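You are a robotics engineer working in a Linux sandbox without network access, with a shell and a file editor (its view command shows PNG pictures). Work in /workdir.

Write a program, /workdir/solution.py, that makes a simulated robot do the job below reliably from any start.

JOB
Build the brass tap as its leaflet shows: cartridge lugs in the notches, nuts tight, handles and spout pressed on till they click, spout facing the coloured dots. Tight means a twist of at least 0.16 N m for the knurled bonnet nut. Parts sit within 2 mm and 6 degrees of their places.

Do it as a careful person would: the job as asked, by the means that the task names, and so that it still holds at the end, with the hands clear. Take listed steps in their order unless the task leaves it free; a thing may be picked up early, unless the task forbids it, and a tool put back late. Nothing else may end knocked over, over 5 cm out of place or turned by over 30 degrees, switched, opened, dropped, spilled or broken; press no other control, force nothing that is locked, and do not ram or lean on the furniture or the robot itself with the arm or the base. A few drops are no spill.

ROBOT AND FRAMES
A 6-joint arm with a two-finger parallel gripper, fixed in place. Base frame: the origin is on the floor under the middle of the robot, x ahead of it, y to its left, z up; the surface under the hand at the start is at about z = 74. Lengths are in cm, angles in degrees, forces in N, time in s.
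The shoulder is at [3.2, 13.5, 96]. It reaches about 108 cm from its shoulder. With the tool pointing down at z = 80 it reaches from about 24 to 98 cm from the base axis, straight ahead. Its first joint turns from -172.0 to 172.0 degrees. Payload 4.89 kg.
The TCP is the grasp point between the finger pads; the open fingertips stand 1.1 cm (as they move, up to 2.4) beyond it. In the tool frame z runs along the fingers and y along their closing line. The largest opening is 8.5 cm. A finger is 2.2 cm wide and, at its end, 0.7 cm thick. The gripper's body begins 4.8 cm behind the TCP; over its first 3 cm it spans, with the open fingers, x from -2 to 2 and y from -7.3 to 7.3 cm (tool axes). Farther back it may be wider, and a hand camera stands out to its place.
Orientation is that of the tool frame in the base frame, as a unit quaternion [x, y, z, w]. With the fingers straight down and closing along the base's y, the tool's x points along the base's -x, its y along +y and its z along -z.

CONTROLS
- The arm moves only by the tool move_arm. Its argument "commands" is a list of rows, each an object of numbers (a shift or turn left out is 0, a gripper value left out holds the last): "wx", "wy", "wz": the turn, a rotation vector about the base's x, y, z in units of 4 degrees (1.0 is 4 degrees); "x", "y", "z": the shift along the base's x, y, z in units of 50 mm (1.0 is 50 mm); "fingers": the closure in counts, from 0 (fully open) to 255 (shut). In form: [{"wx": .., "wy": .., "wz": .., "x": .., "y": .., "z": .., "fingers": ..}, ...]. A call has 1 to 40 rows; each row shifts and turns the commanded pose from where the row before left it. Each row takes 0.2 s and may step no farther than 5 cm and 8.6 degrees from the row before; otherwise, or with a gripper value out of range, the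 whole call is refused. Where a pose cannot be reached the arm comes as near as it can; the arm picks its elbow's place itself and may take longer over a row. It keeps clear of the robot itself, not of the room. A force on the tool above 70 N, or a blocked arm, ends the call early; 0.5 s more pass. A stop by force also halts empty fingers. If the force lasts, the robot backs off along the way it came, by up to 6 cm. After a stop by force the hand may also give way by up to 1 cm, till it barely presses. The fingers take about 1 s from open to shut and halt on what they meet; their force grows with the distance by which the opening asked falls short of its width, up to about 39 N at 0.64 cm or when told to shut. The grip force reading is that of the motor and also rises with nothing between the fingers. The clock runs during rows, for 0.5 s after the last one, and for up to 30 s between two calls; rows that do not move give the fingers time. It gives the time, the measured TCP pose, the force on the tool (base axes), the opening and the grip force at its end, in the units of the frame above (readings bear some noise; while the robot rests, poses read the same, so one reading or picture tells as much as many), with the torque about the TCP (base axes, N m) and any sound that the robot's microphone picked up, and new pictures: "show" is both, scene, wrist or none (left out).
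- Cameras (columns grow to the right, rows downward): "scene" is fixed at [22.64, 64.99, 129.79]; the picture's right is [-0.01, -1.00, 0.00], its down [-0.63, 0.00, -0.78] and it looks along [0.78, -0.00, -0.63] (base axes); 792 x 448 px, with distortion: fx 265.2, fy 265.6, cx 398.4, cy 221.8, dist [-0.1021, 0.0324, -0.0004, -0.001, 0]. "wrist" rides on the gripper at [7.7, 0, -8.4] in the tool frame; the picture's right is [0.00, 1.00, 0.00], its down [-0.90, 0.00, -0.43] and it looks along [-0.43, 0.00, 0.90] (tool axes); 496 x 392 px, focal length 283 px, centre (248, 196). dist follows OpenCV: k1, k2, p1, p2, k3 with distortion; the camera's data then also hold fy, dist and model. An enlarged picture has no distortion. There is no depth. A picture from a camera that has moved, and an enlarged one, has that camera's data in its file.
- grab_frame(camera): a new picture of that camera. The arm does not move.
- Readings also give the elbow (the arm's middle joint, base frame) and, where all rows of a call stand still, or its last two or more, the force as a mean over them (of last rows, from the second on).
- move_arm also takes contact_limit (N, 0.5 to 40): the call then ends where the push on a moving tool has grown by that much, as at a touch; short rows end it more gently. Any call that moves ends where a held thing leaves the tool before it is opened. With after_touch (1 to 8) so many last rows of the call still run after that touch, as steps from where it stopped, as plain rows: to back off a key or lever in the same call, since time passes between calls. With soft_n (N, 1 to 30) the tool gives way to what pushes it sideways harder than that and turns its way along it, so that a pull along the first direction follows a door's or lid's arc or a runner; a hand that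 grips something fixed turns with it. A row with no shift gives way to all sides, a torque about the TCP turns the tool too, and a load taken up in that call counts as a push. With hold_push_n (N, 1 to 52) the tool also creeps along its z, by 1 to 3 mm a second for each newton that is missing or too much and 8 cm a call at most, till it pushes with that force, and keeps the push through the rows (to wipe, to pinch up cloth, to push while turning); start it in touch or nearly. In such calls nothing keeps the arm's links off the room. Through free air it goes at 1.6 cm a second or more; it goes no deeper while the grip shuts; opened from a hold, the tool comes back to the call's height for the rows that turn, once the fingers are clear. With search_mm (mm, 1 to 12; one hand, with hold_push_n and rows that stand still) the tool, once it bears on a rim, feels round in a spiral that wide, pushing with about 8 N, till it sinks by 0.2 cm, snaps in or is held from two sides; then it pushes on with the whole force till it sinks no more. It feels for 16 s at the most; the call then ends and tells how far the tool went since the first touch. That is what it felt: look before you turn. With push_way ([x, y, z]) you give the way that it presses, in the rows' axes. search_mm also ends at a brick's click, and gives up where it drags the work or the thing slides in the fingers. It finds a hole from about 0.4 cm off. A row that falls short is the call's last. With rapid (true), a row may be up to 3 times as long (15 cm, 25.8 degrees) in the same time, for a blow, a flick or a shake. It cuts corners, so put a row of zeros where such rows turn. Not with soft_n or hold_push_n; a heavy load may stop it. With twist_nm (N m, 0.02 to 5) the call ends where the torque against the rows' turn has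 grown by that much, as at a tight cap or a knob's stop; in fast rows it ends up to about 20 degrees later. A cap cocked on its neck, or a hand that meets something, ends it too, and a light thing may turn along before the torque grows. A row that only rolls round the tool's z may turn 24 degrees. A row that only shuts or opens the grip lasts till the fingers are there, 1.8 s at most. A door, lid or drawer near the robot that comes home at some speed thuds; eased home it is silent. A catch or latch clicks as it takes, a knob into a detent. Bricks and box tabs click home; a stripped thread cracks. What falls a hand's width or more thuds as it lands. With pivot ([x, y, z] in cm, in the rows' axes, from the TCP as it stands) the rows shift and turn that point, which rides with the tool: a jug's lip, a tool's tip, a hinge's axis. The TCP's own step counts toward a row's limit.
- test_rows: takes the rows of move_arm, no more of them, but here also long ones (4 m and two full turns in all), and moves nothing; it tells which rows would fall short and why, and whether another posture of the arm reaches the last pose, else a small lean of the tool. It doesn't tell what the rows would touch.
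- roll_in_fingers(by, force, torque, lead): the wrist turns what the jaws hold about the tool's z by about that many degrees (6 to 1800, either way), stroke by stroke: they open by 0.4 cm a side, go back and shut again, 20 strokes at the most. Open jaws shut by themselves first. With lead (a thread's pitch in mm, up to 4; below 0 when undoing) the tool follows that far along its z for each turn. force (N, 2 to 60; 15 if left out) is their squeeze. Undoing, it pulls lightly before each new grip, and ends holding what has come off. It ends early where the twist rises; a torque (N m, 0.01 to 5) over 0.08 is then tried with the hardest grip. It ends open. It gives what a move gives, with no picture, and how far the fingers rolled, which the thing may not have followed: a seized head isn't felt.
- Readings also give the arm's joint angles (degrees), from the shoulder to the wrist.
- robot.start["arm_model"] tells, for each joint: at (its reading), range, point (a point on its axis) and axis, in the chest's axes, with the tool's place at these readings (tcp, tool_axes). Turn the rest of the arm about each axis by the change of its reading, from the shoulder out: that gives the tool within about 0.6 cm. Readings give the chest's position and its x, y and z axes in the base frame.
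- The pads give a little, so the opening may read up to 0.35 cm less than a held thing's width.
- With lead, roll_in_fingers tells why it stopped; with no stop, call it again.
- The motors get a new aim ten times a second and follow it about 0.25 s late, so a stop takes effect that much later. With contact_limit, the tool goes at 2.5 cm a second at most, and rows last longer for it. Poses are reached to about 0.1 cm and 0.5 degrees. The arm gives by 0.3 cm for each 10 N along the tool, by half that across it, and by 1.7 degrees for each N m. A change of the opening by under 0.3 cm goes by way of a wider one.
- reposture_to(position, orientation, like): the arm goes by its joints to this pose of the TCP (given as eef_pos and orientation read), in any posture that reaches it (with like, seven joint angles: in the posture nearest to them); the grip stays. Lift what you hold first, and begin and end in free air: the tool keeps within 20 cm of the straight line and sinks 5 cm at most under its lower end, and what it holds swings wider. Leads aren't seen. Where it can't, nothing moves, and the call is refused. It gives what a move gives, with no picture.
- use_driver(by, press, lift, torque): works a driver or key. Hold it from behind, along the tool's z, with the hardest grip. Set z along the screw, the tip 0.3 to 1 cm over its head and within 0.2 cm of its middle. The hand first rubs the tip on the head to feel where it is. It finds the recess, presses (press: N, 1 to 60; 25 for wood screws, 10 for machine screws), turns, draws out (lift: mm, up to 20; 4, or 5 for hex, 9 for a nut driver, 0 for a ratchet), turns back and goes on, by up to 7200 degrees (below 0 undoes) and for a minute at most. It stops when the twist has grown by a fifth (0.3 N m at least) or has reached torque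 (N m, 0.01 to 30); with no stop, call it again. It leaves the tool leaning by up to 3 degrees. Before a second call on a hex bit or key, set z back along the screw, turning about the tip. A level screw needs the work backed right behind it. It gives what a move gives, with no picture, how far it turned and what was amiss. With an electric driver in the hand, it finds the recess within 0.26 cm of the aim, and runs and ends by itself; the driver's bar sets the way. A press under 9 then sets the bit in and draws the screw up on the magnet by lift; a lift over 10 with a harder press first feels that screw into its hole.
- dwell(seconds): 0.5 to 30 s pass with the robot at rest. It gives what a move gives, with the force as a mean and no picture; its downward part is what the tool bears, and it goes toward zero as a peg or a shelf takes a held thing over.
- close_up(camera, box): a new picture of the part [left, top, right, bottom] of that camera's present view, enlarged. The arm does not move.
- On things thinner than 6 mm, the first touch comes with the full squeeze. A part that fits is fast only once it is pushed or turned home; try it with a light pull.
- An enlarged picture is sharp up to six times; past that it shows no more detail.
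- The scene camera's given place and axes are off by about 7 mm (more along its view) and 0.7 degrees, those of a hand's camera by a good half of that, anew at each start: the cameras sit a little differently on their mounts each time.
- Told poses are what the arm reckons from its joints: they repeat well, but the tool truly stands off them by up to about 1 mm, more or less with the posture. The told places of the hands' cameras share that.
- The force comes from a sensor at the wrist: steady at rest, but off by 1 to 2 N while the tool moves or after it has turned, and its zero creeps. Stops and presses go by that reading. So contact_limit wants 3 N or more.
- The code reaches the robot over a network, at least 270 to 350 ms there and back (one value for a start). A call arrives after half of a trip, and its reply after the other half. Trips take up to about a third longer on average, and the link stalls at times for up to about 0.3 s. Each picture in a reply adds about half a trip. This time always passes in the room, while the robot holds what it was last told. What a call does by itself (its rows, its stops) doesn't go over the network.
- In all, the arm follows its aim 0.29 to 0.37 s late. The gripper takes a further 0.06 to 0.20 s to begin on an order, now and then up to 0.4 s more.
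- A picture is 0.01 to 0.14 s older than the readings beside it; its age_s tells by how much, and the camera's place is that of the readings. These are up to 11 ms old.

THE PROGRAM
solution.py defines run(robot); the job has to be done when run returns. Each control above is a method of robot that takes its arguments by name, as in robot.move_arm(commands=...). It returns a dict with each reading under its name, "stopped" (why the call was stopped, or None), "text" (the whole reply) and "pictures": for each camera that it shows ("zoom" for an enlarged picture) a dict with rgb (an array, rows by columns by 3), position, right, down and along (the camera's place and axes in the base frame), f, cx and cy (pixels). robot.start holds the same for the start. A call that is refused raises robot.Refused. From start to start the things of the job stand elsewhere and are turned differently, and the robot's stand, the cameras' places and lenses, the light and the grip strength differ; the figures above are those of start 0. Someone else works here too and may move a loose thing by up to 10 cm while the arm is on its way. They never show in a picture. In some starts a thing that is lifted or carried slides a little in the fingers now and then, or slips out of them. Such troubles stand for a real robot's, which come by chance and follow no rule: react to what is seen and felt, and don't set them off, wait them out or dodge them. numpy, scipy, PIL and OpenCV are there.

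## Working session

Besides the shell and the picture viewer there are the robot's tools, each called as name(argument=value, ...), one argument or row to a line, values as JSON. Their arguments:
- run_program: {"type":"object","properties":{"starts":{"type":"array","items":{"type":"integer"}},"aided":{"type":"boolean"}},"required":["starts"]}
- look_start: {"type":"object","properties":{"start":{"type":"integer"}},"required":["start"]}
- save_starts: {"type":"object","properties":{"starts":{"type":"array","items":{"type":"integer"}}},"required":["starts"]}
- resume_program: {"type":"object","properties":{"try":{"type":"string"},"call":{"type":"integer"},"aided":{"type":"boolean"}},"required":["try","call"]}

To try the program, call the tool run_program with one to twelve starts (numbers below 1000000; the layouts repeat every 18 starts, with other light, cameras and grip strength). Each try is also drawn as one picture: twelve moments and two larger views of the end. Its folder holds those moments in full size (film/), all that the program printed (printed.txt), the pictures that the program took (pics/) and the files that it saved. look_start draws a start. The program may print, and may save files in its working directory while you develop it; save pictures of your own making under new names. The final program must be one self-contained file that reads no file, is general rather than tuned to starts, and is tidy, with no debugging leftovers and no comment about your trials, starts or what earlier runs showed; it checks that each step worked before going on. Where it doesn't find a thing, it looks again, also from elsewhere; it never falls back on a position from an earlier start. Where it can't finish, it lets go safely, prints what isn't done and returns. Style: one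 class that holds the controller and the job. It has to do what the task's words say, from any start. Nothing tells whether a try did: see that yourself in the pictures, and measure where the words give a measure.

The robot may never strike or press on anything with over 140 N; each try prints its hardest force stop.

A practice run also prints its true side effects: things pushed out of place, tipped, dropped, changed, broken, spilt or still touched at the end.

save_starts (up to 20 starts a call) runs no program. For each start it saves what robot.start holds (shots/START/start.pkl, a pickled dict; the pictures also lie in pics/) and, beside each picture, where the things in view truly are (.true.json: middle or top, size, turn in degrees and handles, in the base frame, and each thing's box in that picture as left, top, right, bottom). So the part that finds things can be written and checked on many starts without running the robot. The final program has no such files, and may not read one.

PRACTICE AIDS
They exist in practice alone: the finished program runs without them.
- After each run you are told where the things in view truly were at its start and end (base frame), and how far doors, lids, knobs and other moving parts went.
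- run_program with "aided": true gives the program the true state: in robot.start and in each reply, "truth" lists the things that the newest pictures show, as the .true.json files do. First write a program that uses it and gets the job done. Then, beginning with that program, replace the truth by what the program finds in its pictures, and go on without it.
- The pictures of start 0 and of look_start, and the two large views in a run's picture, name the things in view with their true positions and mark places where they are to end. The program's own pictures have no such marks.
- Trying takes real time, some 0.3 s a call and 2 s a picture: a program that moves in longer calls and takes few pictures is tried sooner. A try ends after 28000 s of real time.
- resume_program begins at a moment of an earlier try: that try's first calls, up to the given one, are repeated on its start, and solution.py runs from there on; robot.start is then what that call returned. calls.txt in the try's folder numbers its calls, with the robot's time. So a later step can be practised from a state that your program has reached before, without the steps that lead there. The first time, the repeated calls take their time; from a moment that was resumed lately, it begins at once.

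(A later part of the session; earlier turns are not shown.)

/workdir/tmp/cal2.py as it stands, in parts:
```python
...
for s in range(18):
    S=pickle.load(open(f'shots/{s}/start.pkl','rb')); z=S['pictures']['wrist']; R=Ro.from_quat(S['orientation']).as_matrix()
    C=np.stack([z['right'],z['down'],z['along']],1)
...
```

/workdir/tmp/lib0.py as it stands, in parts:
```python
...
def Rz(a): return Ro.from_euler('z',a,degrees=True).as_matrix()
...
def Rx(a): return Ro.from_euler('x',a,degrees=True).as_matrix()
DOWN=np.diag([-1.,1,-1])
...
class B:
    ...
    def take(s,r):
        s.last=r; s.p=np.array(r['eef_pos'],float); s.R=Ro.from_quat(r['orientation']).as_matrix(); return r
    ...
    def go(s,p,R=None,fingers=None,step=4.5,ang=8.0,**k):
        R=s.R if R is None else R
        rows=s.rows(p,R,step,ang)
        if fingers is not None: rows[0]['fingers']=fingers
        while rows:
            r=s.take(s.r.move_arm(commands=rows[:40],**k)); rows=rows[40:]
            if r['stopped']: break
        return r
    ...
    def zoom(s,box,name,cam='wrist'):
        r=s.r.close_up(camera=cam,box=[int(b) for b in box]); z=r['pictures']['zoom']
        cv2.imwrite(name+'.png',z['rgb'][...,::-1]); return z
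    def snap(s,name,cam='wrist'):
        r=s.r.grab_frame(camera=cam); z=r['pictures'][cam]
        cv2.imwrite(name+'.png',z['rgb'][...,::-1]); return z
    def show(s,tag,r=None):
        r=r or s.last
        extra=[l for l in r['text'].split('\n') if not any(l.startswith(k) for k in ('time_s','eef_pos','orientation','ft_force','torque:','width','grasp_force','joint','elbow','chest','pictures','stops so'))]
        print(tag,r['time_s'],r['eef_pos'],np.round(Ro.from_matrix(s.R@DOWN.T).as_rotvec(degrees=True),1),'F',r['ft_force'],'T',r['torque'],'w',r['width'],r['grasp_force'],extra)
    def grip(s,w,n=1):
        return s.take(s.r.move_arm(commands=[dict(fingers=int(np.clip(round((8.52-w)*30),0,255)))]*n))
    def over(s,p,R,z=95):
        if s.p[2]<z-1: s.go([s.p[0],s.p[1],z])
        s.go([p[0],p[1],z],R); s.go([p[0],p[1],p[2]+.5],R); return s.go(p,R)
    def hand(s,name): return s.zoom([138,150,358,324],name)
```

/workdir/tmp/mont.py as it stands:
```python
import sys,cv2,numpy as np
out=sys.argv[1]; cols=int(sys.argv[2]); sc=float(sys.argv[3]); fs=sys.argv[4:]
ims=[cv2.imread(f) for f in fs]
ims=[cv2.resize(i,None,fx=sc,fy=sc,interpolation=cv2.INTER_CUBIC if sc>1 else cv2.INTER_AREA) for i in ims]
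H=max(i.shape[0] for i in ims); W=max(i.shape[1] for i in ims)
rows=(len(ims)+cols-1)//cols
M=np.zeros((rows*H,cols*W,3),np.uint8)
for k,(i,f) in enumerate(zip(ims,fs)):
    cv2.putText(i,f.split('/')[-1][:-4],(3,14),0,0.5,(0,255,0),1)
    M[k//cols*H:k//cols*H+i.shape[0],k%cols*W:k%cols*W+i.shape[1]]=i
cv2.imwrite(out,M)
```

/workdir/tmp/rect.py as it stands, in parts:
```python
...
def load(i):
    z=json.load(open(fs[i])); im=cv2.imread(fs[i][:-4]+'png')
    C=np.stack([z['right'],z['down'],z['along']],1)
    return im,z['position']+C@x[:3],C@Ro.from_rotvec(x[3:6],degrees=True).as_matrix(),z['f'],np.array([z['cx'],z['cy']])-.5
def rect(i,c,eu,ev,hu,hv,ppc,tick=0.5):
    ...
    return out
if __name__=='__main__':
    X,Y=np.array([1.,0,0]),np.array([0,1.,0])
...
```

resume_program(
  try="013_start13",
  call=42,
  aided=true,
)

```text
start 13: the program ran to its end; ended at 191 s after 13 calls; force stops 0; side effects: none; picture: runs/014_start13/film.png
truly, at the start (base frame, cm): red valve cartridge middle [45.1, 24.0, 75.0], turned -92.0 degrees; blue valve cartridge middle [65.4, 45.9, 78.0], turned 66.0 degrees; spout collar middle [67.9, 15.6, 76.2], turned 145.0 degrees; knurled bonnet nut middle [70.2, 33.9, 76.0], turned -12.0 degrees; red tap handle middle [53.7, 35.8, 76.7], turned -10.0 degrees; knurled bonnet nut middle [53.1, 43.8, 76.0], turned -38.0 degrees; blue tap handle middle [80.1, 41.6, 75.5], turned 164.0 degrees; brass spout middle [58.7, -15.5, 77.3], turned 98.0 degrees; tap body middle [56.9, 11.5, 79.7], turned -90.0 degrees; grey parts board middle [62.9, 11.5, 75.2], turned -90.0 degrees; tap leaflet middle [89.9, 13.0, 87.3], turned -88.0 degrees
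truly, at the end (base frame, cm): red valve cartridge middle [45.1, 24.0, 75.0], turned -92.0 degrees; blue valve cartridge middle [56.9, 4.0, 83.9], turned 94.0 degrees; spout collar middle [67.9, 15.6, 76.2], turned 145.0 degrees; knurled bonnet nut middle [56.9, 4.0, 83.4], turned -12.0 degrees; red tap handle middle [53.7, 35.8, 76.7], turned -10.0 degrees; knurled bonnet nut middle [53.1, 43.8, 76.0], turned -38.0 degrees; blue tap handle middle [80.1, 41.6, 75.5], turned 164.0 degrees; brass spout middle [58.7, -15.5, 77.3], turned 97.0 degrees; tap body middle [56.9, 11.5, 79.7], turned -90.0 degrees; grey parts board middle [62.9, 11.5, 75.2], turned -90.0 degrees; tap leaflet middle [89.9, 13.0, 87.3], turned -88.0 degrees
h 75.3 [57.02, 3.97, 89.43] [ 0.1  0.1 -0.2] F [1.1, 1.5, 1.1] T [-0.24, 0.2, 0.09] w 3.55 27.3 []
touch 79.5 [56.88, 3.95, 85.71] [ 0.   0.1 -0.1] F [-0.7, 0.2, 0.3] T [-0.07, -0.07, 0.01] w 3.55 27.0 ["stopped in row 17: the force on the tool changed by as much as was asked; the commanded pose now lies on the row's line, as far along as the tool got"]
    [([56.9, 4.0, 83.9], -7.0, 0, [83.1, 84.7]), ([53.1, 43.8, 76.0], -38.0, 0, [75.2, 76.8])]
roll 111.0 [56.9, 3.93, 85.63] [ 0.3 -0.3 -0.2] F [-0.1, -0.7, 0.1] T [0.09, -0.01, 0.0] w 5.4 0.1 ['mean force: [-0.24, -0.84, 0.06]', 'fingers rolled: 360.0', 'strokes: 4']
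    [([56.9, 4.0, 83.7], -6.0, 0, [82.9, 84.5]), ([53.1, 43.8, 76.0], -38.0, 0, [75.2, 76.8])]
roll 175.9 [56.91, 3.97, 85.47] [  0.2  -0.2 -43.3] F [-0.1, -0.1, 1.0] T [0.02, 0.01, 0.04] w 5.36 0.0 ['mean force: [-0.06, -0.11, 0.93]', 'fingers rolled: 741.0', 'strokes: 7', 'stopped: the twist at the wrist rose to the torque asked for']
    [([56.9, 4.0, 83.4], -12.0, 0, [82.6, 84.2]), ([53.1, 43.8, 76.0], -38.0, 0, [75.2, 76.8])]
roll 190.1 [56.91, 3.97, 85.49] [  0.1  -0.2 -43.1] F [-0.1, 0.4, 0.9] T [-0.04, 0.01, 0.01] w 5.24 0.2 ['mean force: [-0.19, 0.34, 0.78]', 'fingers rolled: 0.0', 'strokes: 2', 'stopped: the twist at the wrist rose to the torque asked for']
    [([56.9, 4.0, 83.4], -12.0, 0, [82.6, 84.2]), ([53.1, 43.8, 76.0], -38.0, 0, [75.2, 76.8])]
```

```bash
cd /workdir
tail -3 runs/014*/calls.txt; cat tmp/lib0.py > solution.py; cat >> solution.py <<'E'
def run(robot):
    b=B(robot)
    def tr(k):
        r=robot.grab_frame(camera='wrist'); print('   ',[(t['centre'],t['yaw'],t['tilt'],t['foot_top_z']) for t in r['truth'] if k in t['name']])
    def down(n,lim,st=0.04):
        for i in range(n):
            r=b.take(robot.move_arm(commands=[dict(z=-st)])); print('   dn',r['eef_pos'],r['ft_force'],r.get('heard'))
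            if r['stopped'] or r['ft_force'][2]>lim: break
    b.grip(5.5)
    b.over([80.1,41.6,74+1.0+2.3],DOWN,92); b.grip(0); b.show('handle')
    b.over([56.9,4,90.5],DOWN,92); b.hand('a_')
    b.go([56.9,4,86],DOWN,step=.25,contact_limit=4); b.show('touch'); tr('blue tap')
    down(14,35); b.hand('b_'); tr('blue tap')
    b.grip(5.5); b.go(b.p+[0,0,4]); b.hand('c_'); tr('blue tap')
    b.grip(6.2)
    b.over([67.9,15.6,75.2+.25+2.25],DOWN,92); b.grip(0); b.show('collar')
    R=Rz(90)@DOWN
    b.over([56.9,11.5,87.5],R,92); b.hand('d_')
    b.go([56.9,11.5,82],R,step=.25,contact_limit=4); b.show('touch'); tr('collar'); b.hand('e_')
    b.grip(5.2); b.go(b.p+[0,0,6]); tr('collar')
    R=Rx(45)@Rz(-90)@DOWN
    b.grip(4.5); b.go([60,0,97],DOWN); b.go([63.33,-19,90],R); b.go([63.33,-19,82],R); b.hand('f_'); b.go([63.33,-15.3,78.3],R); b.go([63.33,-15,77.95],R); b.show('pre'); b.grip(0); b.show('spout'); b.snap('g_')
    b.go(b.p+[0,0,5],step=1); b.show('lift'); b.snap('h_'); tr('spout')
    b.go([60,-8,98],step=2); R=Rx(-45)@Rz(-90)@DOWN; b.go([56.9,0,98],R,ang=5); b.show('turned'); b.snap('i_'); tr('spout')
    b.go([56.9,12.15,96],R); b.go([56.9,12.15,95.2],R); b.show('over'); b.snap('j_'); tr('spout'); b.zoom([198,60,298,140],'k_')
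E
```

```text
53 190.1 s roll_in_fingers
54 190.4 s close_up
55 190.9 s grab_frame
```

resume_program(
  try="014_start13",
  call=53,
  aided=true,
)

```text
start 13: the program ran to its end; ended at 287 s after 67 calls; force stops 0; side effects: tap spout is still touched; picture: runs/015_start13/film.png
truly, at the start (base frame, cm): red valve cartridge middle [45.1, 24.0, 75.0], turned -92.0 degrees; blue valve cartridge middle [65.4, 45.9, 78.0], turned 66.0 degrees; spout collar middle [67.9, 15.6, 76.2], turned 145.0 degrees; knurled bonnet nut middle [70.2, 33.9, 76.0], turned -12.0 degrees; red tap handle middle [53.7, 35.8, 76.7], turned -10.0 degrees; knurled bonnet nut middle [53.1, 43.8, 76.0], turned -38.0 degrees; blue tap handle middle [80.1, 41.6, 75.5], turned 164.0 degrees; brass spout middle [58.7, -15.5, 77.3], turned 98.0 degrees; tap body middle [56.9, 11.5, 79.7], turned -90.0 degrees; grey parts board middle [62.9, 11.5, 75.2], turned -90.0 degrees; tap leaflet middle [89.9, 13.0, 87.3], turned -88.0 degrees
truly, at the end (base frame, cm): red valve cartridge middle [45.1, 24.0, 75.0], turned -92.0 degrees; spout collar middle [56.8, 10.9, 84.6], turned -123.0 degrees; knurled bonnet nut middle [56.9, 4.0, 83.4], turned -12.0 degrees; red tap handle middle [53.7, 35.8, 76.7], turned -10.0 degrees; knurled bonnet nut middle [53.1, 43.8, 76.0], turned -38.0 degrees; blue tap handle middle [56.9, 4.0, 86.0], turned 169.0 degrees; brass spout middle [52.4, 10.3, 96.1], turned -70.0 degrees; tap body middle [56.9, 11.5, 79.7], turned -90.0 degrees; grey parts board middle [62.9, 11.5, 75.2], turned -90.0 degrees; tap leaflet middle [89.9, 13.0, 87.3], turned -88.0 degrees
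handle 203.1 [80.07, 41.64, 77.33] [0.2 0.1 0. ] F [-0.6, -0.3, -0.4] T [0.04, -0.09, -0.01] w 3.69 27.6 ['mean force: [-0.42, -0.33, -0.07]']
touch 214.1 [56.89, 3.98, 87.76] [-0.2  0.1  0. ] F [-3.4, 0.1, -1.4] T [0.04, -0.08, -0.01] w 3.65 26.8 ['heard: snap', "stopped in row 13: the force on the tool changed by as much as was asked; the commanded pose now lies on the row's line, as far along as the tool got"]
    [([57.0, 4.0, 86.0], 167.0, 0, [84.4, 87.6])]
   dn [56.88, 3.98, 87.75] [-2.5, -0.2, 1.6] None
   dn [56.87, 3.97, 87.74] [-2.7, 0.0, 7.2] None
   dn [56.88, 3.97, 87.74] [-3.6, 0.0, 12.1] None
   dn [56.89, 3.96, 87.72] [-3.9, 0.1, 16.6] None
   dn [56.93, 3.96, 87.63] [-4.3, 0.4, 18.1] None
   dn [56.95, 3.94, 87.5] [-3.7, 0.1, 19.0] None
   dn [56.96, 3.95, 87.37] [-4.0, -0.3, 21.5] None
   dn [56.96, 3.96, 87.37] [-4.1, -1.0, 26.1] None
   dn [56.97, 3.95, 87.37] [-6.9, 0.3, 31.6] None
   dn [56.97, 3.95, 87.36] [-6.1, -0.9, 35.9] None
    [([57.0, 4.0, 86.0], 169.0, 1, [84.4, 87.5])]
    [([56.9, 4.0, 86.0], 169.0, 0, [84.4, 87.5])]
collar 241.3 [67.91, 15.57, 77.67] [ 0.1 -0.1 -0.1] F [-0.6, -0.1, -0.7] T [0.04, -0.11, 0.0] w 4.45 27.8 ['mean force: [-0.71, 0.04, -0.19]']
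touch 250.9 [56.9, 11.48, 86.76] [ 0.  -0.3 89.8] F [0.4, 0.0, -0.6] T [0.01, 0.04, 0.0] w 4.45 27.1 ["stopped in row 5: the force on the tool changed by as much as was asked; the commanded pose now lies on the row's line, as far along as the tool got"]
    [([56.9, 11.2, 85.3], -120.0, 1, [84.3, 86.4])]
    [([56.8, 10.9, 84.6], -123.0, 29, [82.3, 86.9])]
pre 268.9 [63.32, -15.05, 77.9] [ 35.6  34.6 -84.7] F [-1.1, 2.2, 2.1] T [-0.52, -0.17, 0.0] w 4.48 0.1 []
spout 270.7 [63.32, -15.04, 77.93] [ 35.5  34.7 -84.7] F [-0.7, 2.5, 1.7] T [-0.52, -0.16, 0.0] w 1.88 27.4 ['mean force: [-1.06, 2.38, 1.74]']
lift 273.1 [63.3, -14.96, 82.93] [ 35.3  35.  -84.8] F [-0.4, 2.1, -0.3] T [-0.41, -0.18, 0.07] w 1.88 27.6 []
    [([56.8, 10.9, 84.6], -123.0, 29, [82.3, 86.9]), ([58.6, -15.4, 82.4], 158.0, 90, [80.5, 84.2])]
turned 281.4 [56.95, 0.05, 98.0] [-35.2 -35.5 -84.6] F [2.0, 2.1, 1.6] T [0.26, 0.35, -0.05] w 1.88 27.7 []
    [([56.8, 10.9, 84.6], -123.0, 29, [82.3, 86.9]), ([52.2, -0.5, 98.5], -90.0, 0, [87.6, 109.3])]
over 285.0 [56.94, 12.11, 95.19] [-35.1 -35.  -85. ] F [1.4, 2.1, 1.2] T [0.2, 0.27, 0.05] w 1.92 28.8 []
    [([56.8, 10.9, 84.6], -123.0, 29, [82.3, 86.9]), ([52.4, 10.3, 96.1], -70.0, 24, [84.8, 107.4])]
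```

```bash
cd /workdir; python3 tmp/mont.py tmp/a.png 4 0.8 runs/015*/[a-k]_*.png; head -12 runs/015*/printed.txt
```

```text
handle 203.1 [80.07, 41.64, 77.33] [0.2 0.1 0. ] F [-0.6, -0.3, -0.4] T [0.04, -0.09, -0.01] w 3.69 27.6 ['mean force: [-0.42, -0.33, -0.07]']
touch 214.1 [56.89, 3.98, 87.76] [-0.2  0.1  0. ] F [-3.4, 0.1, -1.4] T [0.04, -0.08, -0.01] w 3.65 26.8 ['heard: snap', "stopped in row 13: the force on the tool changed by as much as was asked; the commanded pose now lies on the row's line, as far along as the tool got"]
    [([57.0, 4.0, 86.0], 167.0, 0, [84.4, 87.6])]
   dn [56.88, 3.98, 87.75] [-2.5, -0.2, 1.6] None
   dn [56.87, 3.97, 87.74] [-2.7, 0.0, 7.2] None
   dn [56.88, 3.97, 87.74] [-3.6, 0.0, 12.1] None
   dn [56.89, 3.96, 87.72] [-3.9, 0.1, 16.6] None
   dn [56.93, 3.96, 87.63] [-4.3, 0.4, 18.1] None
   dn [56.95, 3.94, 87.5] [-3.7, 0.1, 19.0] None
   dn [56.96, 3.95, 87.37] [-4.0, -0.3, 21.5] None
   dn [56.96, 3.96, 87.37] [-4.1, -1.0, 26.1] None
   dn [56.97, 3.95, 87.37] [-6.9, 0.3, 31.6] None
```

View /workdir/tmp/a.png

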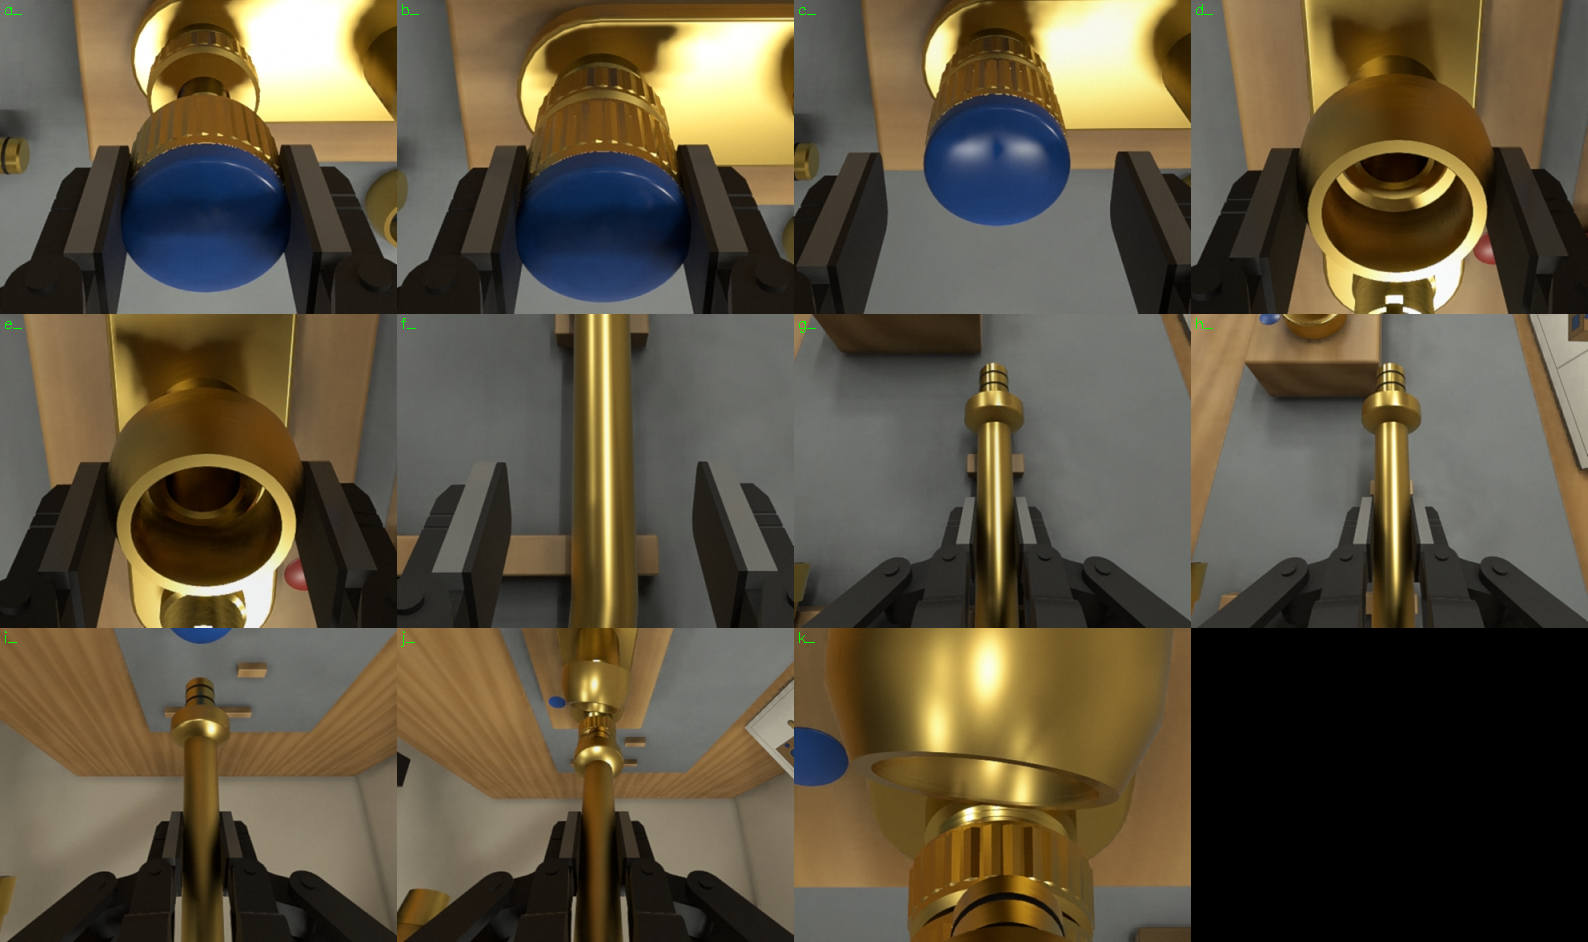

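```bash
cd /workdir
sed -n '74,100p' runs/015*/calls.txt | tr '\n' ';'; cat tmp/lib0.py > solution.py; cat >> solution.py <<'E'
def run(robot):
    b=B(robot)
    def tr(k):
        r=robot.grab_frame(camera='wrist'); L=[(t['centre'],t['yaw'],t['tilt'],t['foot_top_z']) for t in r['truth'] if k in t['name']]; print('   ',L); return L
    def down(n,lim,st=0.04):
        for i in range(n):
            r=b.take(robot.move_arm(commands=[dict(z=-st)])); print('   dn',r['eef_pos'],r['ft_force'],r['torque'],r.get('heard'))
            if r['stopped'] or r['ft_force'][2]>lim: break
    b.grip(6.2)
    b.over([67.9,15.6,75.2+.25+2.25],DOWN,92); b.grip(0); b.show('collar'); tr('collar')
    R=Rz(90)@DOWN
    b.over([56.9,11.5,88],R,92); c=tr('collar')[0][0]
    t=b.p+[56.9-c[0],11.5-c[1],-.6]; b.go(t,R); tr('collar'); t[2]=82
    b.go(t,R,step=.25,contact_limit=4); b.show('touch'); tr('collar'); b.hand('a_')
    b.grip(5.2); b.go(b.p+[0,0,6]); tr('collar'); b.hand('b_')
    R=Rx(45)@Rz(-90)@DOWN
    b.grip(4.5); b.go([60,0,97],DOWN); b.go([63.33,-19,90],R); b.go([63.33,-19,82],R); b.go([63.33,-15.3,78.3],R); b.go([63.33,-15,77.95],R); b.grip(0)
    b.go(b.p+[0,0,5],step=1)
    b.go([60,-8,101],step=2); R=Rx(-45)@Rz(-90)@DOWN; b.go([56.9,12.15,101],R,ang=5); b.show('turned'); b.snap('c_'); tr('spout')
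    b.go([56.9,12.15,96],R); b.go([56.9,12.15,95.2],R); b.show('over'); b.snap('d_'); tr('spout'); b.zoom([198,30,298,140],'e_')
    b.go([56.9,12.15,91],R,step=.25,contact_limit=4); b.show('touch'); tr('spout'); b.snap('f_')
    down(18,25); tr('spout'); b.snap('g_')
E
```

```text
74 223.8 s move_arm;75 225.0 s move_arm;76 226.1 s move_arm;77 226.4 s close_up;78 226.9 s grab_frame;79 229.4 s move_arm;80 230.6 s move_arm;81 230.9 s close_up;82 231.4 s grab_frame;83 233.1 s move_arm;84 234.2 s move_arm;85 236.2 s move_arm;86 237.9 s move_arm;87 239.1 s move_arm;88 241.3 s move_arm;89 243.0 s move_arm;90 246.4 s move_arm;91 247.5 s move_arm;92 248.7 s move_arm;93 248.9 s close_up;94 250.9 s move_arm;95 251.3 s grab_frame;96 251.8 s close_up;97 253.9 s move_arm;98 255.3 s move_arm;99 255.6 s grab_frame;100 257.7 s move_arm;
```

resume_program(
  try="015_start13",
  call=82,
  aided=true,
)

```text
start 13: the program ran to its end; ended at 302 s after 49 calls; force stops 0; side effects: tap spout is still touched; picture: runs/016_start13/film.png
truly, at the start (base frame, cm): red valve cartridge middle [45.1, 24.0, 75.0], turned -92.0 degrees; blue valve cartridge middle [65.4, 45.9, 78.0], turned 66.0 degrees; spout collar middle [67.9, 15.6, 76.2], turned 145.0 degrees; knurled bonnet nut middle [70.2, 33.9, 76.0], turned -12.0 degrees; red tap handle middle [53.7, 35.8, 76.7], turned -10.0 degrees; knurled bonnet nut middle [53.1, 43.8, 76.0], turned -38.0 degrees; blue tap handle middle [80.1, 41.6, 75.5], turned 164.0 degrees; brass spout middle [58.7, -15.5, 77.3], turned 98.0 degrees; tap body middle [56.9, 11.5, 79.7], turned -90.0 degrees; grey parts board middle [62.9, 11.5, 75.2], turned -90.0 degrees; tap leaflet middle [89.9, 13.0, 87.3], turned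 -88.0 degrees
truly, at the end (base frame, cm): red valve cartridge middle [45.1, 24.0, 75.0], turned -92.0 degrees; spout collar middle [56.9, 11.5, 82.1], turned -120.0 degrees; knurled bonnet nut middle [56.9, 4.0, 83.4], turned -12.0 degrees; red tap handle middle [53.7, 35.8, 76.7], turned -10.0 degrees; knurled bonnet nut middle [53.1, 43.8, 76.0], turned -38.0 degrees; blue tap handle middle [56.9, 4.0, 86.0], turned 165.0 degrees; brass spout middle [52.2, 11.5, 92.3], turned -90.0 degrees; tap body middle [56.9, 11.5, 79.7], turned -90.0 degrees; grey parts board middle [62.9, 11.5, 75.2], turned -90.0 degrees; tap leaflet middle [89.9, 13.0, 87.3], turned -88.0 degrees
collar 241.3 [67.88, 15.52, 77.75] [ 0.2 -0.1  0.2] F [-0.5, -0.7, -0.4] T [0.09, -0.08, -0.01] w 4.45 27.3 ['mean force: [-0.71, -0.23, 0.24]']
    [([67.5, 15.6, 76.2], 150.0, 0, [75.2, 77.3])]
    [([56.9, 11.1, 86.5], -120.0, 0, [85.4, 87.5])]
    [([56.9, 11.5, 85.9], -120.0, 0, [84.9, 87.0])]
touch 255.5 [56.91, 11.85, 83.65] [-0.1  0.4 90.3] F [0.7, -0.5, 0.4] T [0.07, 0.07, 0.01] w 4.45 27.6 ["stopped in row 17: the force on the tool changed by as much as was asked; the commanded pose now lies on the row's line, as far along as the tool got"]
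    [([56.9, 11.5, 82.2], -120.0, 0, [81.1, 83.2])]
    [([56.9, 11.5, 82.1], -120.0, 0, [81.1, 83.2])]
turned 284.7 [57.02, 12.23, 101.05] [-34.8 -35.  -85.2] F [1.2, 2.5, 1.5] T [0.2, 0.25, 0.05] w 1.88 27.1 []
    [([56.9, 11.5, 82.1], -120.0, 0, [81.1, 83.2]), ([52.2, 11.5, 101.4], -90.0, 1, [90.6, 112.2])]
over 288.1 [56.89, 12.15, 95.18] [-35.1 -35.2 -84.7] F [1.9, 2.2, 1.9] T [0.26, 0.31, -0.02] w 1.88 27.9 []
    [([56.9, 11.5, 82.1], -120.0, 0, [81.1, 83.2]), ([52.2, 11.4, 95.6], -89.0, 0, [84.8, 106.4])]
touch 293.4 [56.95, 12.2, 91.9] [-35.7 -35.4 -85.2] F [-0.2, 2.3, -6.7] T [-0.02, -0.23, 0.03] w 1.88 27.4 ['heard: snap', "stopped in row 15: the force on the tool changed by as much as was asked; the commanded pose now lies on the row's line, as far along as the tool got"]
    [([56.9, 11.5, 82.1], -120.0, 0, [81.1, 83.2]), ([52.2, 11.5, 92.3], -90.0, 0, [81.5, 103.1])]
   dn [56.95, 12.19, 91.9] [-0.6, 0.1, -1.5] [0.03, -0.1, 0.05] None
   dn [56.95, 12.19, 91.9] [-1.4, -0.6, 4.6] [-0.06, -0.08, -0.1] None
   dn [56.95, 12.2, 91.9] [-2.6, -1.1, 10.0] [-0.1, -0.03, -0.02] None
   dn [56.95, 12.2, 91.89] [-3.5, -1.9, 15.8] [-0.12, 0.03, -0.09] None
   dn [56.95, 12.21, 91.89] [-5.3, -1.9, 21.9] [-0.21, 0.02, 0.0] None
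   dn [56.95, 12.22, 91.78] [-5.3, -2.4, 25.3] [-0.29, 0.1, -0.07] None
    [([56.9, 11.5, 82.1], -120.0, 0, [81.1, 83.2]), ([52.2, 11.5, 92.3], -90.0, 0, [81.5, 103.1])]
```

```bash
cd /workdir; python3 tmp/mont.py tmp/a.png 4 0.8 runs/016*/[a-k]_*.png; head -12 runs/016*/printed.txt
```

```text
collar 241.3 [67.88, 15.52, 77.75] [ 0.2 -0.1  0.2] F [-0.5, -0.7, -0.4] T [0.09, -0.08, -0.01] w 4.45 27.3 ['mean force: [-0.71, -0.23, 0.24]']
    [([67.5, 15.6, 76.2], 150.0, 0, [75.2, 77.3])]
    [([56.9, 11.1, 86.5], -120.0, 0, [85.4, 87.5])]
    [([56.9, 11.5, 85.9], -120.0, 0, [84.9, 87.0])]
touch 255.5 [56.91, 11.85, 83.65] [-0.1  0.4 90.3] F [0.7, -0.5, 0.4] T [0.07, 0.07, 0.01] w 4.45 27.6 ["stopped in row 17: the force on the tool changed by as much as was asked; the commanded pose now lies on the row's line, as far along as the tool got"]
    [([56.9, 11.5, 82.2], -120.0, 0, [81.1, 83.2])]
    [([56.9, 11.5, 82.1], -120.0, 0, [81.1, 83.2])]
turned 284.7 [57.02, 12.23, 101.05] [-34.8 -35.  -85.2] F [1.2, 2.5, 1.5] T [0.2, 0.25, 0.05] w 1.88 27.1 []
    [([56.9, 11.5, 82.1], -120.0, 0, [81.1, 83.2]), ([52.2, 11.5, 101.4], -90.0, 1, [90.6, 112.2])]
over 288.1 [56.89, 12.15, 95.18] [-35.1 -35.2 -84.7] F [1.9, 2.2, 1.9] T [0.26, 0.31, -0.02] w 1.88 27.9 []
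    [([56.9, 11.5, 82.1], -120.0, 0, [81.1, 83.2]), ([52.2, 11.4, 95.6], -89.0, 0, [84.8, 106.4])]
touch 293.4 [56.95, 12.2, 91.9] [-35.7 -35.4 -85.2] F [-0.2, 2.3, -6.7] T [-0.02, -0.23, 0.03] w 1.88 27.4 ['heard: snap', "stopped in row 15: the force on the tool changed by as much as was asked; the commanded pose now lies on the row's line, as far along as the tool got"]
```

View /workdir/tmp/a.png

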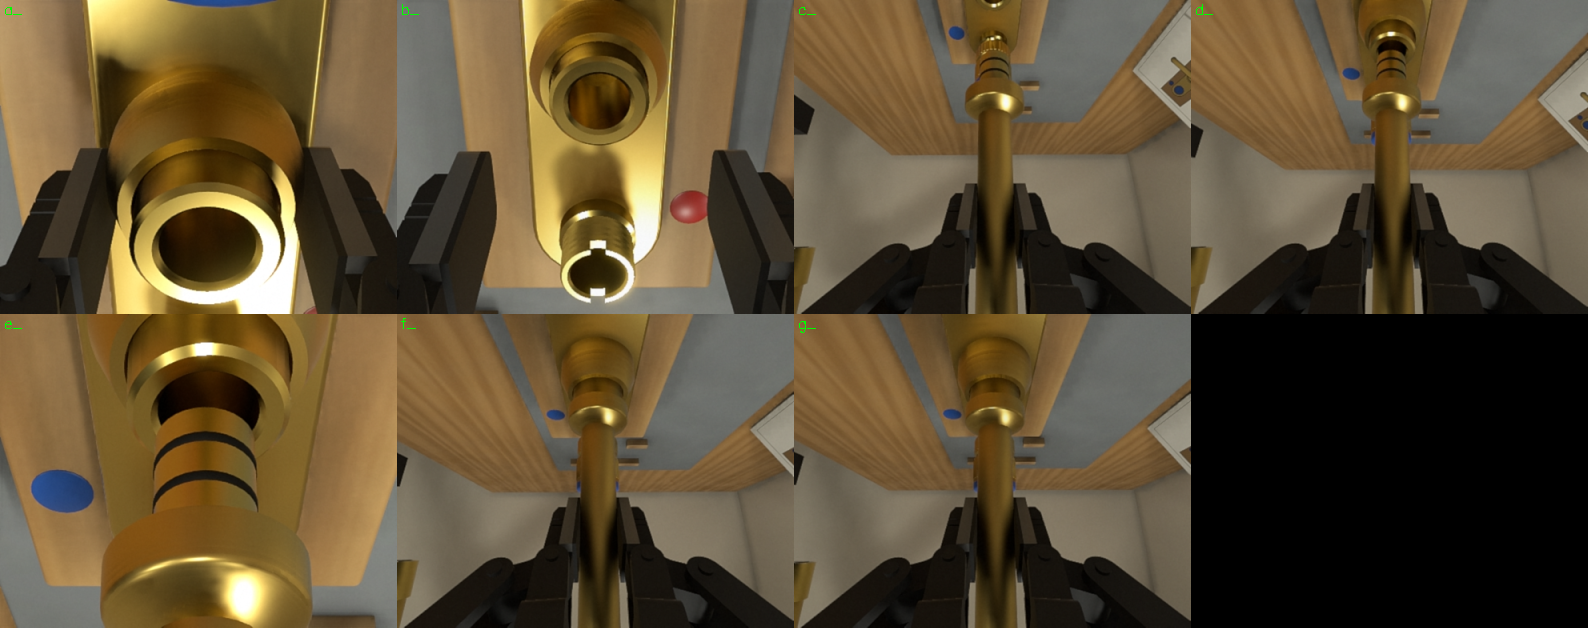

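```bash
cd /workdir
cat > tmp/ortho.py <<'E'
import pickle,cv2,numpy as np
bodies={0:(56.9,30.7,45),1:(61.9,16.5,0),2:(66.9,11.5,0),3:(56.9,11.5,0),4:(61.9,16.5,0),5:(61.9,11.5,0),6:(61.9,11.5,0),7:(56.9,16.5,0),8:(61.9,21.5,0),9:(66.9,6.5,0),10:(71.9,21.5,0),11:(71.9,21.5,0),12:(61.9,6.5,0),13:(56.9,11.5,0),14:(61.9,11.5,0),15:(61.9,16.5,0),16:(56.9,6.5,0),17:(42.7,44.8,45)}
if __name__=='__main__':
  ims=[]
  for s in (0,1,4,8,9,11,15,16):
    z=pickle.load(open(f'shots/{s}/start.pkl','rb'))['pictures']['scene']
    bx,by,a=bodies[s]; a=np.radians(a); ppc=3
    Y,X=np.meshgrid(np.arange(85,-80,-1/ppc),np.arange(60,-50,-1/ppc))
    P=np.stack([bx+X*np.cos(a)-Y*np.sin(a),by+X*np.sin(a)+Y*np.cos(a),X*0+74],-1)
    C=np.stack([z['right'],z['down'],z['along']],1); Q=((P-z['position'])@C).reshape(-1,3)
    uv=cv2.projectPoints(Q,np.zeros(3),np.zeros(3),np.array([[z['f'],0,z['cx']],[0,z['fy'],z['cy']],[0,0,1]]),z['dist'])[0].reshape(X.shape+(2,)).astype(np.float32)
    im=cv2.remap(z['rgb'],uv[...,0],uv[...,1],cv2.INTER_LINEAR)
    for x in range(-40,61,10):
        for y in range(-80,81,10): cv2.circle(im,(int((85-y)*ppc),int((60-x)*ppc)),1 if x and y else 2,(0,255,0),-1)
    cv2.putText(im,str(s),(5,20),0,.7,(255,0,0),2); ims.append(im)
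  ims.append(ims[0]*0)
  cv2.imwrite('tmp/a.png',np.vstack([np.hstack(ims[i:i+3]) for i in (0,3,6)])[...,::-1])
E
python3 tmp/ortho.py
cat > tmp/r2.py <<'E'
import sys; sys.path.insert(0,'tmp')
from rect import *
def bp(i,uv,z):
    im,o,C,f,cc=load(i); d=C@np.r_[(np.array(uv)-cc)/f,1]; return (o+d*(z-o[2])/d[2]-[56.9,11.5,0]).round(2)
for z in (76.2,76.4,76.7): print('rack top',z,[bp(14,(u-992,v-1176),z) for u,v in [(1027,1376),(1400,1376),(1040,1472),(1390,1472)]])
print('rack foot',[bp(14,(u-992,v-1176),75.2) for u,v in [(1035,1362),(1394,1362)]])
for z in (76.4,77.3,77.6): print('cradle',z,[bp(11,(u-1488,v-784),z) for u,v in [(1665,847),(1688,1103),(1823,1038),(1846,1103)]],[bp(13,(u-496,v-1176),z) for u,v in [(658,1252),(686,1268),(826,1378),(847,1390)]])
E
python3 tmp/r2.py
```

```text
rack top 76.2 [array([ 6.07, 19.03, 76.2 ]), array([ 6.12, 32.03, 76.2 ]), array([10.01, 19.02, 76.2 ]), array([10.09, 32.04, 76.2 ])]
rack top 76.4 [array([ 5.97, 19.09, 76.4 ]), array([ 6.03, 31.98, 76.4 ]), array([ 9.88, 19.09, 76.4 ]), array([ 9.96, 31.99, 76.4 ])]
rack top 76.7 [array([ 5.83, 19.19, 76.7 ]), array([ 5.88, 31.9 , 76.7 ]), array([ 9.69, 19.18, 76.7 ]), array([ 9.77, 31.91, 76.7 ])]
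rack foot [array([ 5.99, 19.07, 75.2 ]), array([ 6.04, 32.02, 75.2 ])]
cradle 76.4 [array([ -5.15, -30.71,  76.4 ]), array([  8.05, -29.61,  76.4 ]), array([  4.76, -22.64,  76.4 ]), array([  8.11, -21.48,  76.4 ])] [array([ -5.64, -30.62,  76.4 ]), array([ -4.72, -29.56,  76.4 ]), array([  3.59, -22.78,  76.4 ]), array([  4.79, -21.5 ,  76.4 ])]
cradle 77.3 [array([ -4.91, -30.59,  77.3 ]), array([  7.84, -29.53,  77.3 ]), array([  4.66, -22.79,  77.3 ]), array([  7.9 , -21.67,  77.3 ])] [array([ -6.5 , -30.44,  77.3 ]), array([ -5.62, -29.43,  77.3 ]), array([  2.27, -23.  ,  77.3 ]), array([  3.41, -21.78,  77.3 ])]
cradle 77.6 [array([ -4.83, -30.55,  77.6 ]), array([  7.77, -29.5 ,  77.6 ]), array([  4.63, -22.84,  77.6 ]), array([  7.83, -21.74,  77.6 ])] [array([ -6.78, -30.38,  77.6 ]), array([ -5.92, -29.39,  77.6 ]), array([  1.83, -23.07,  77.6 ]), array([  2.95, -21.87,  77.6 ])]
```

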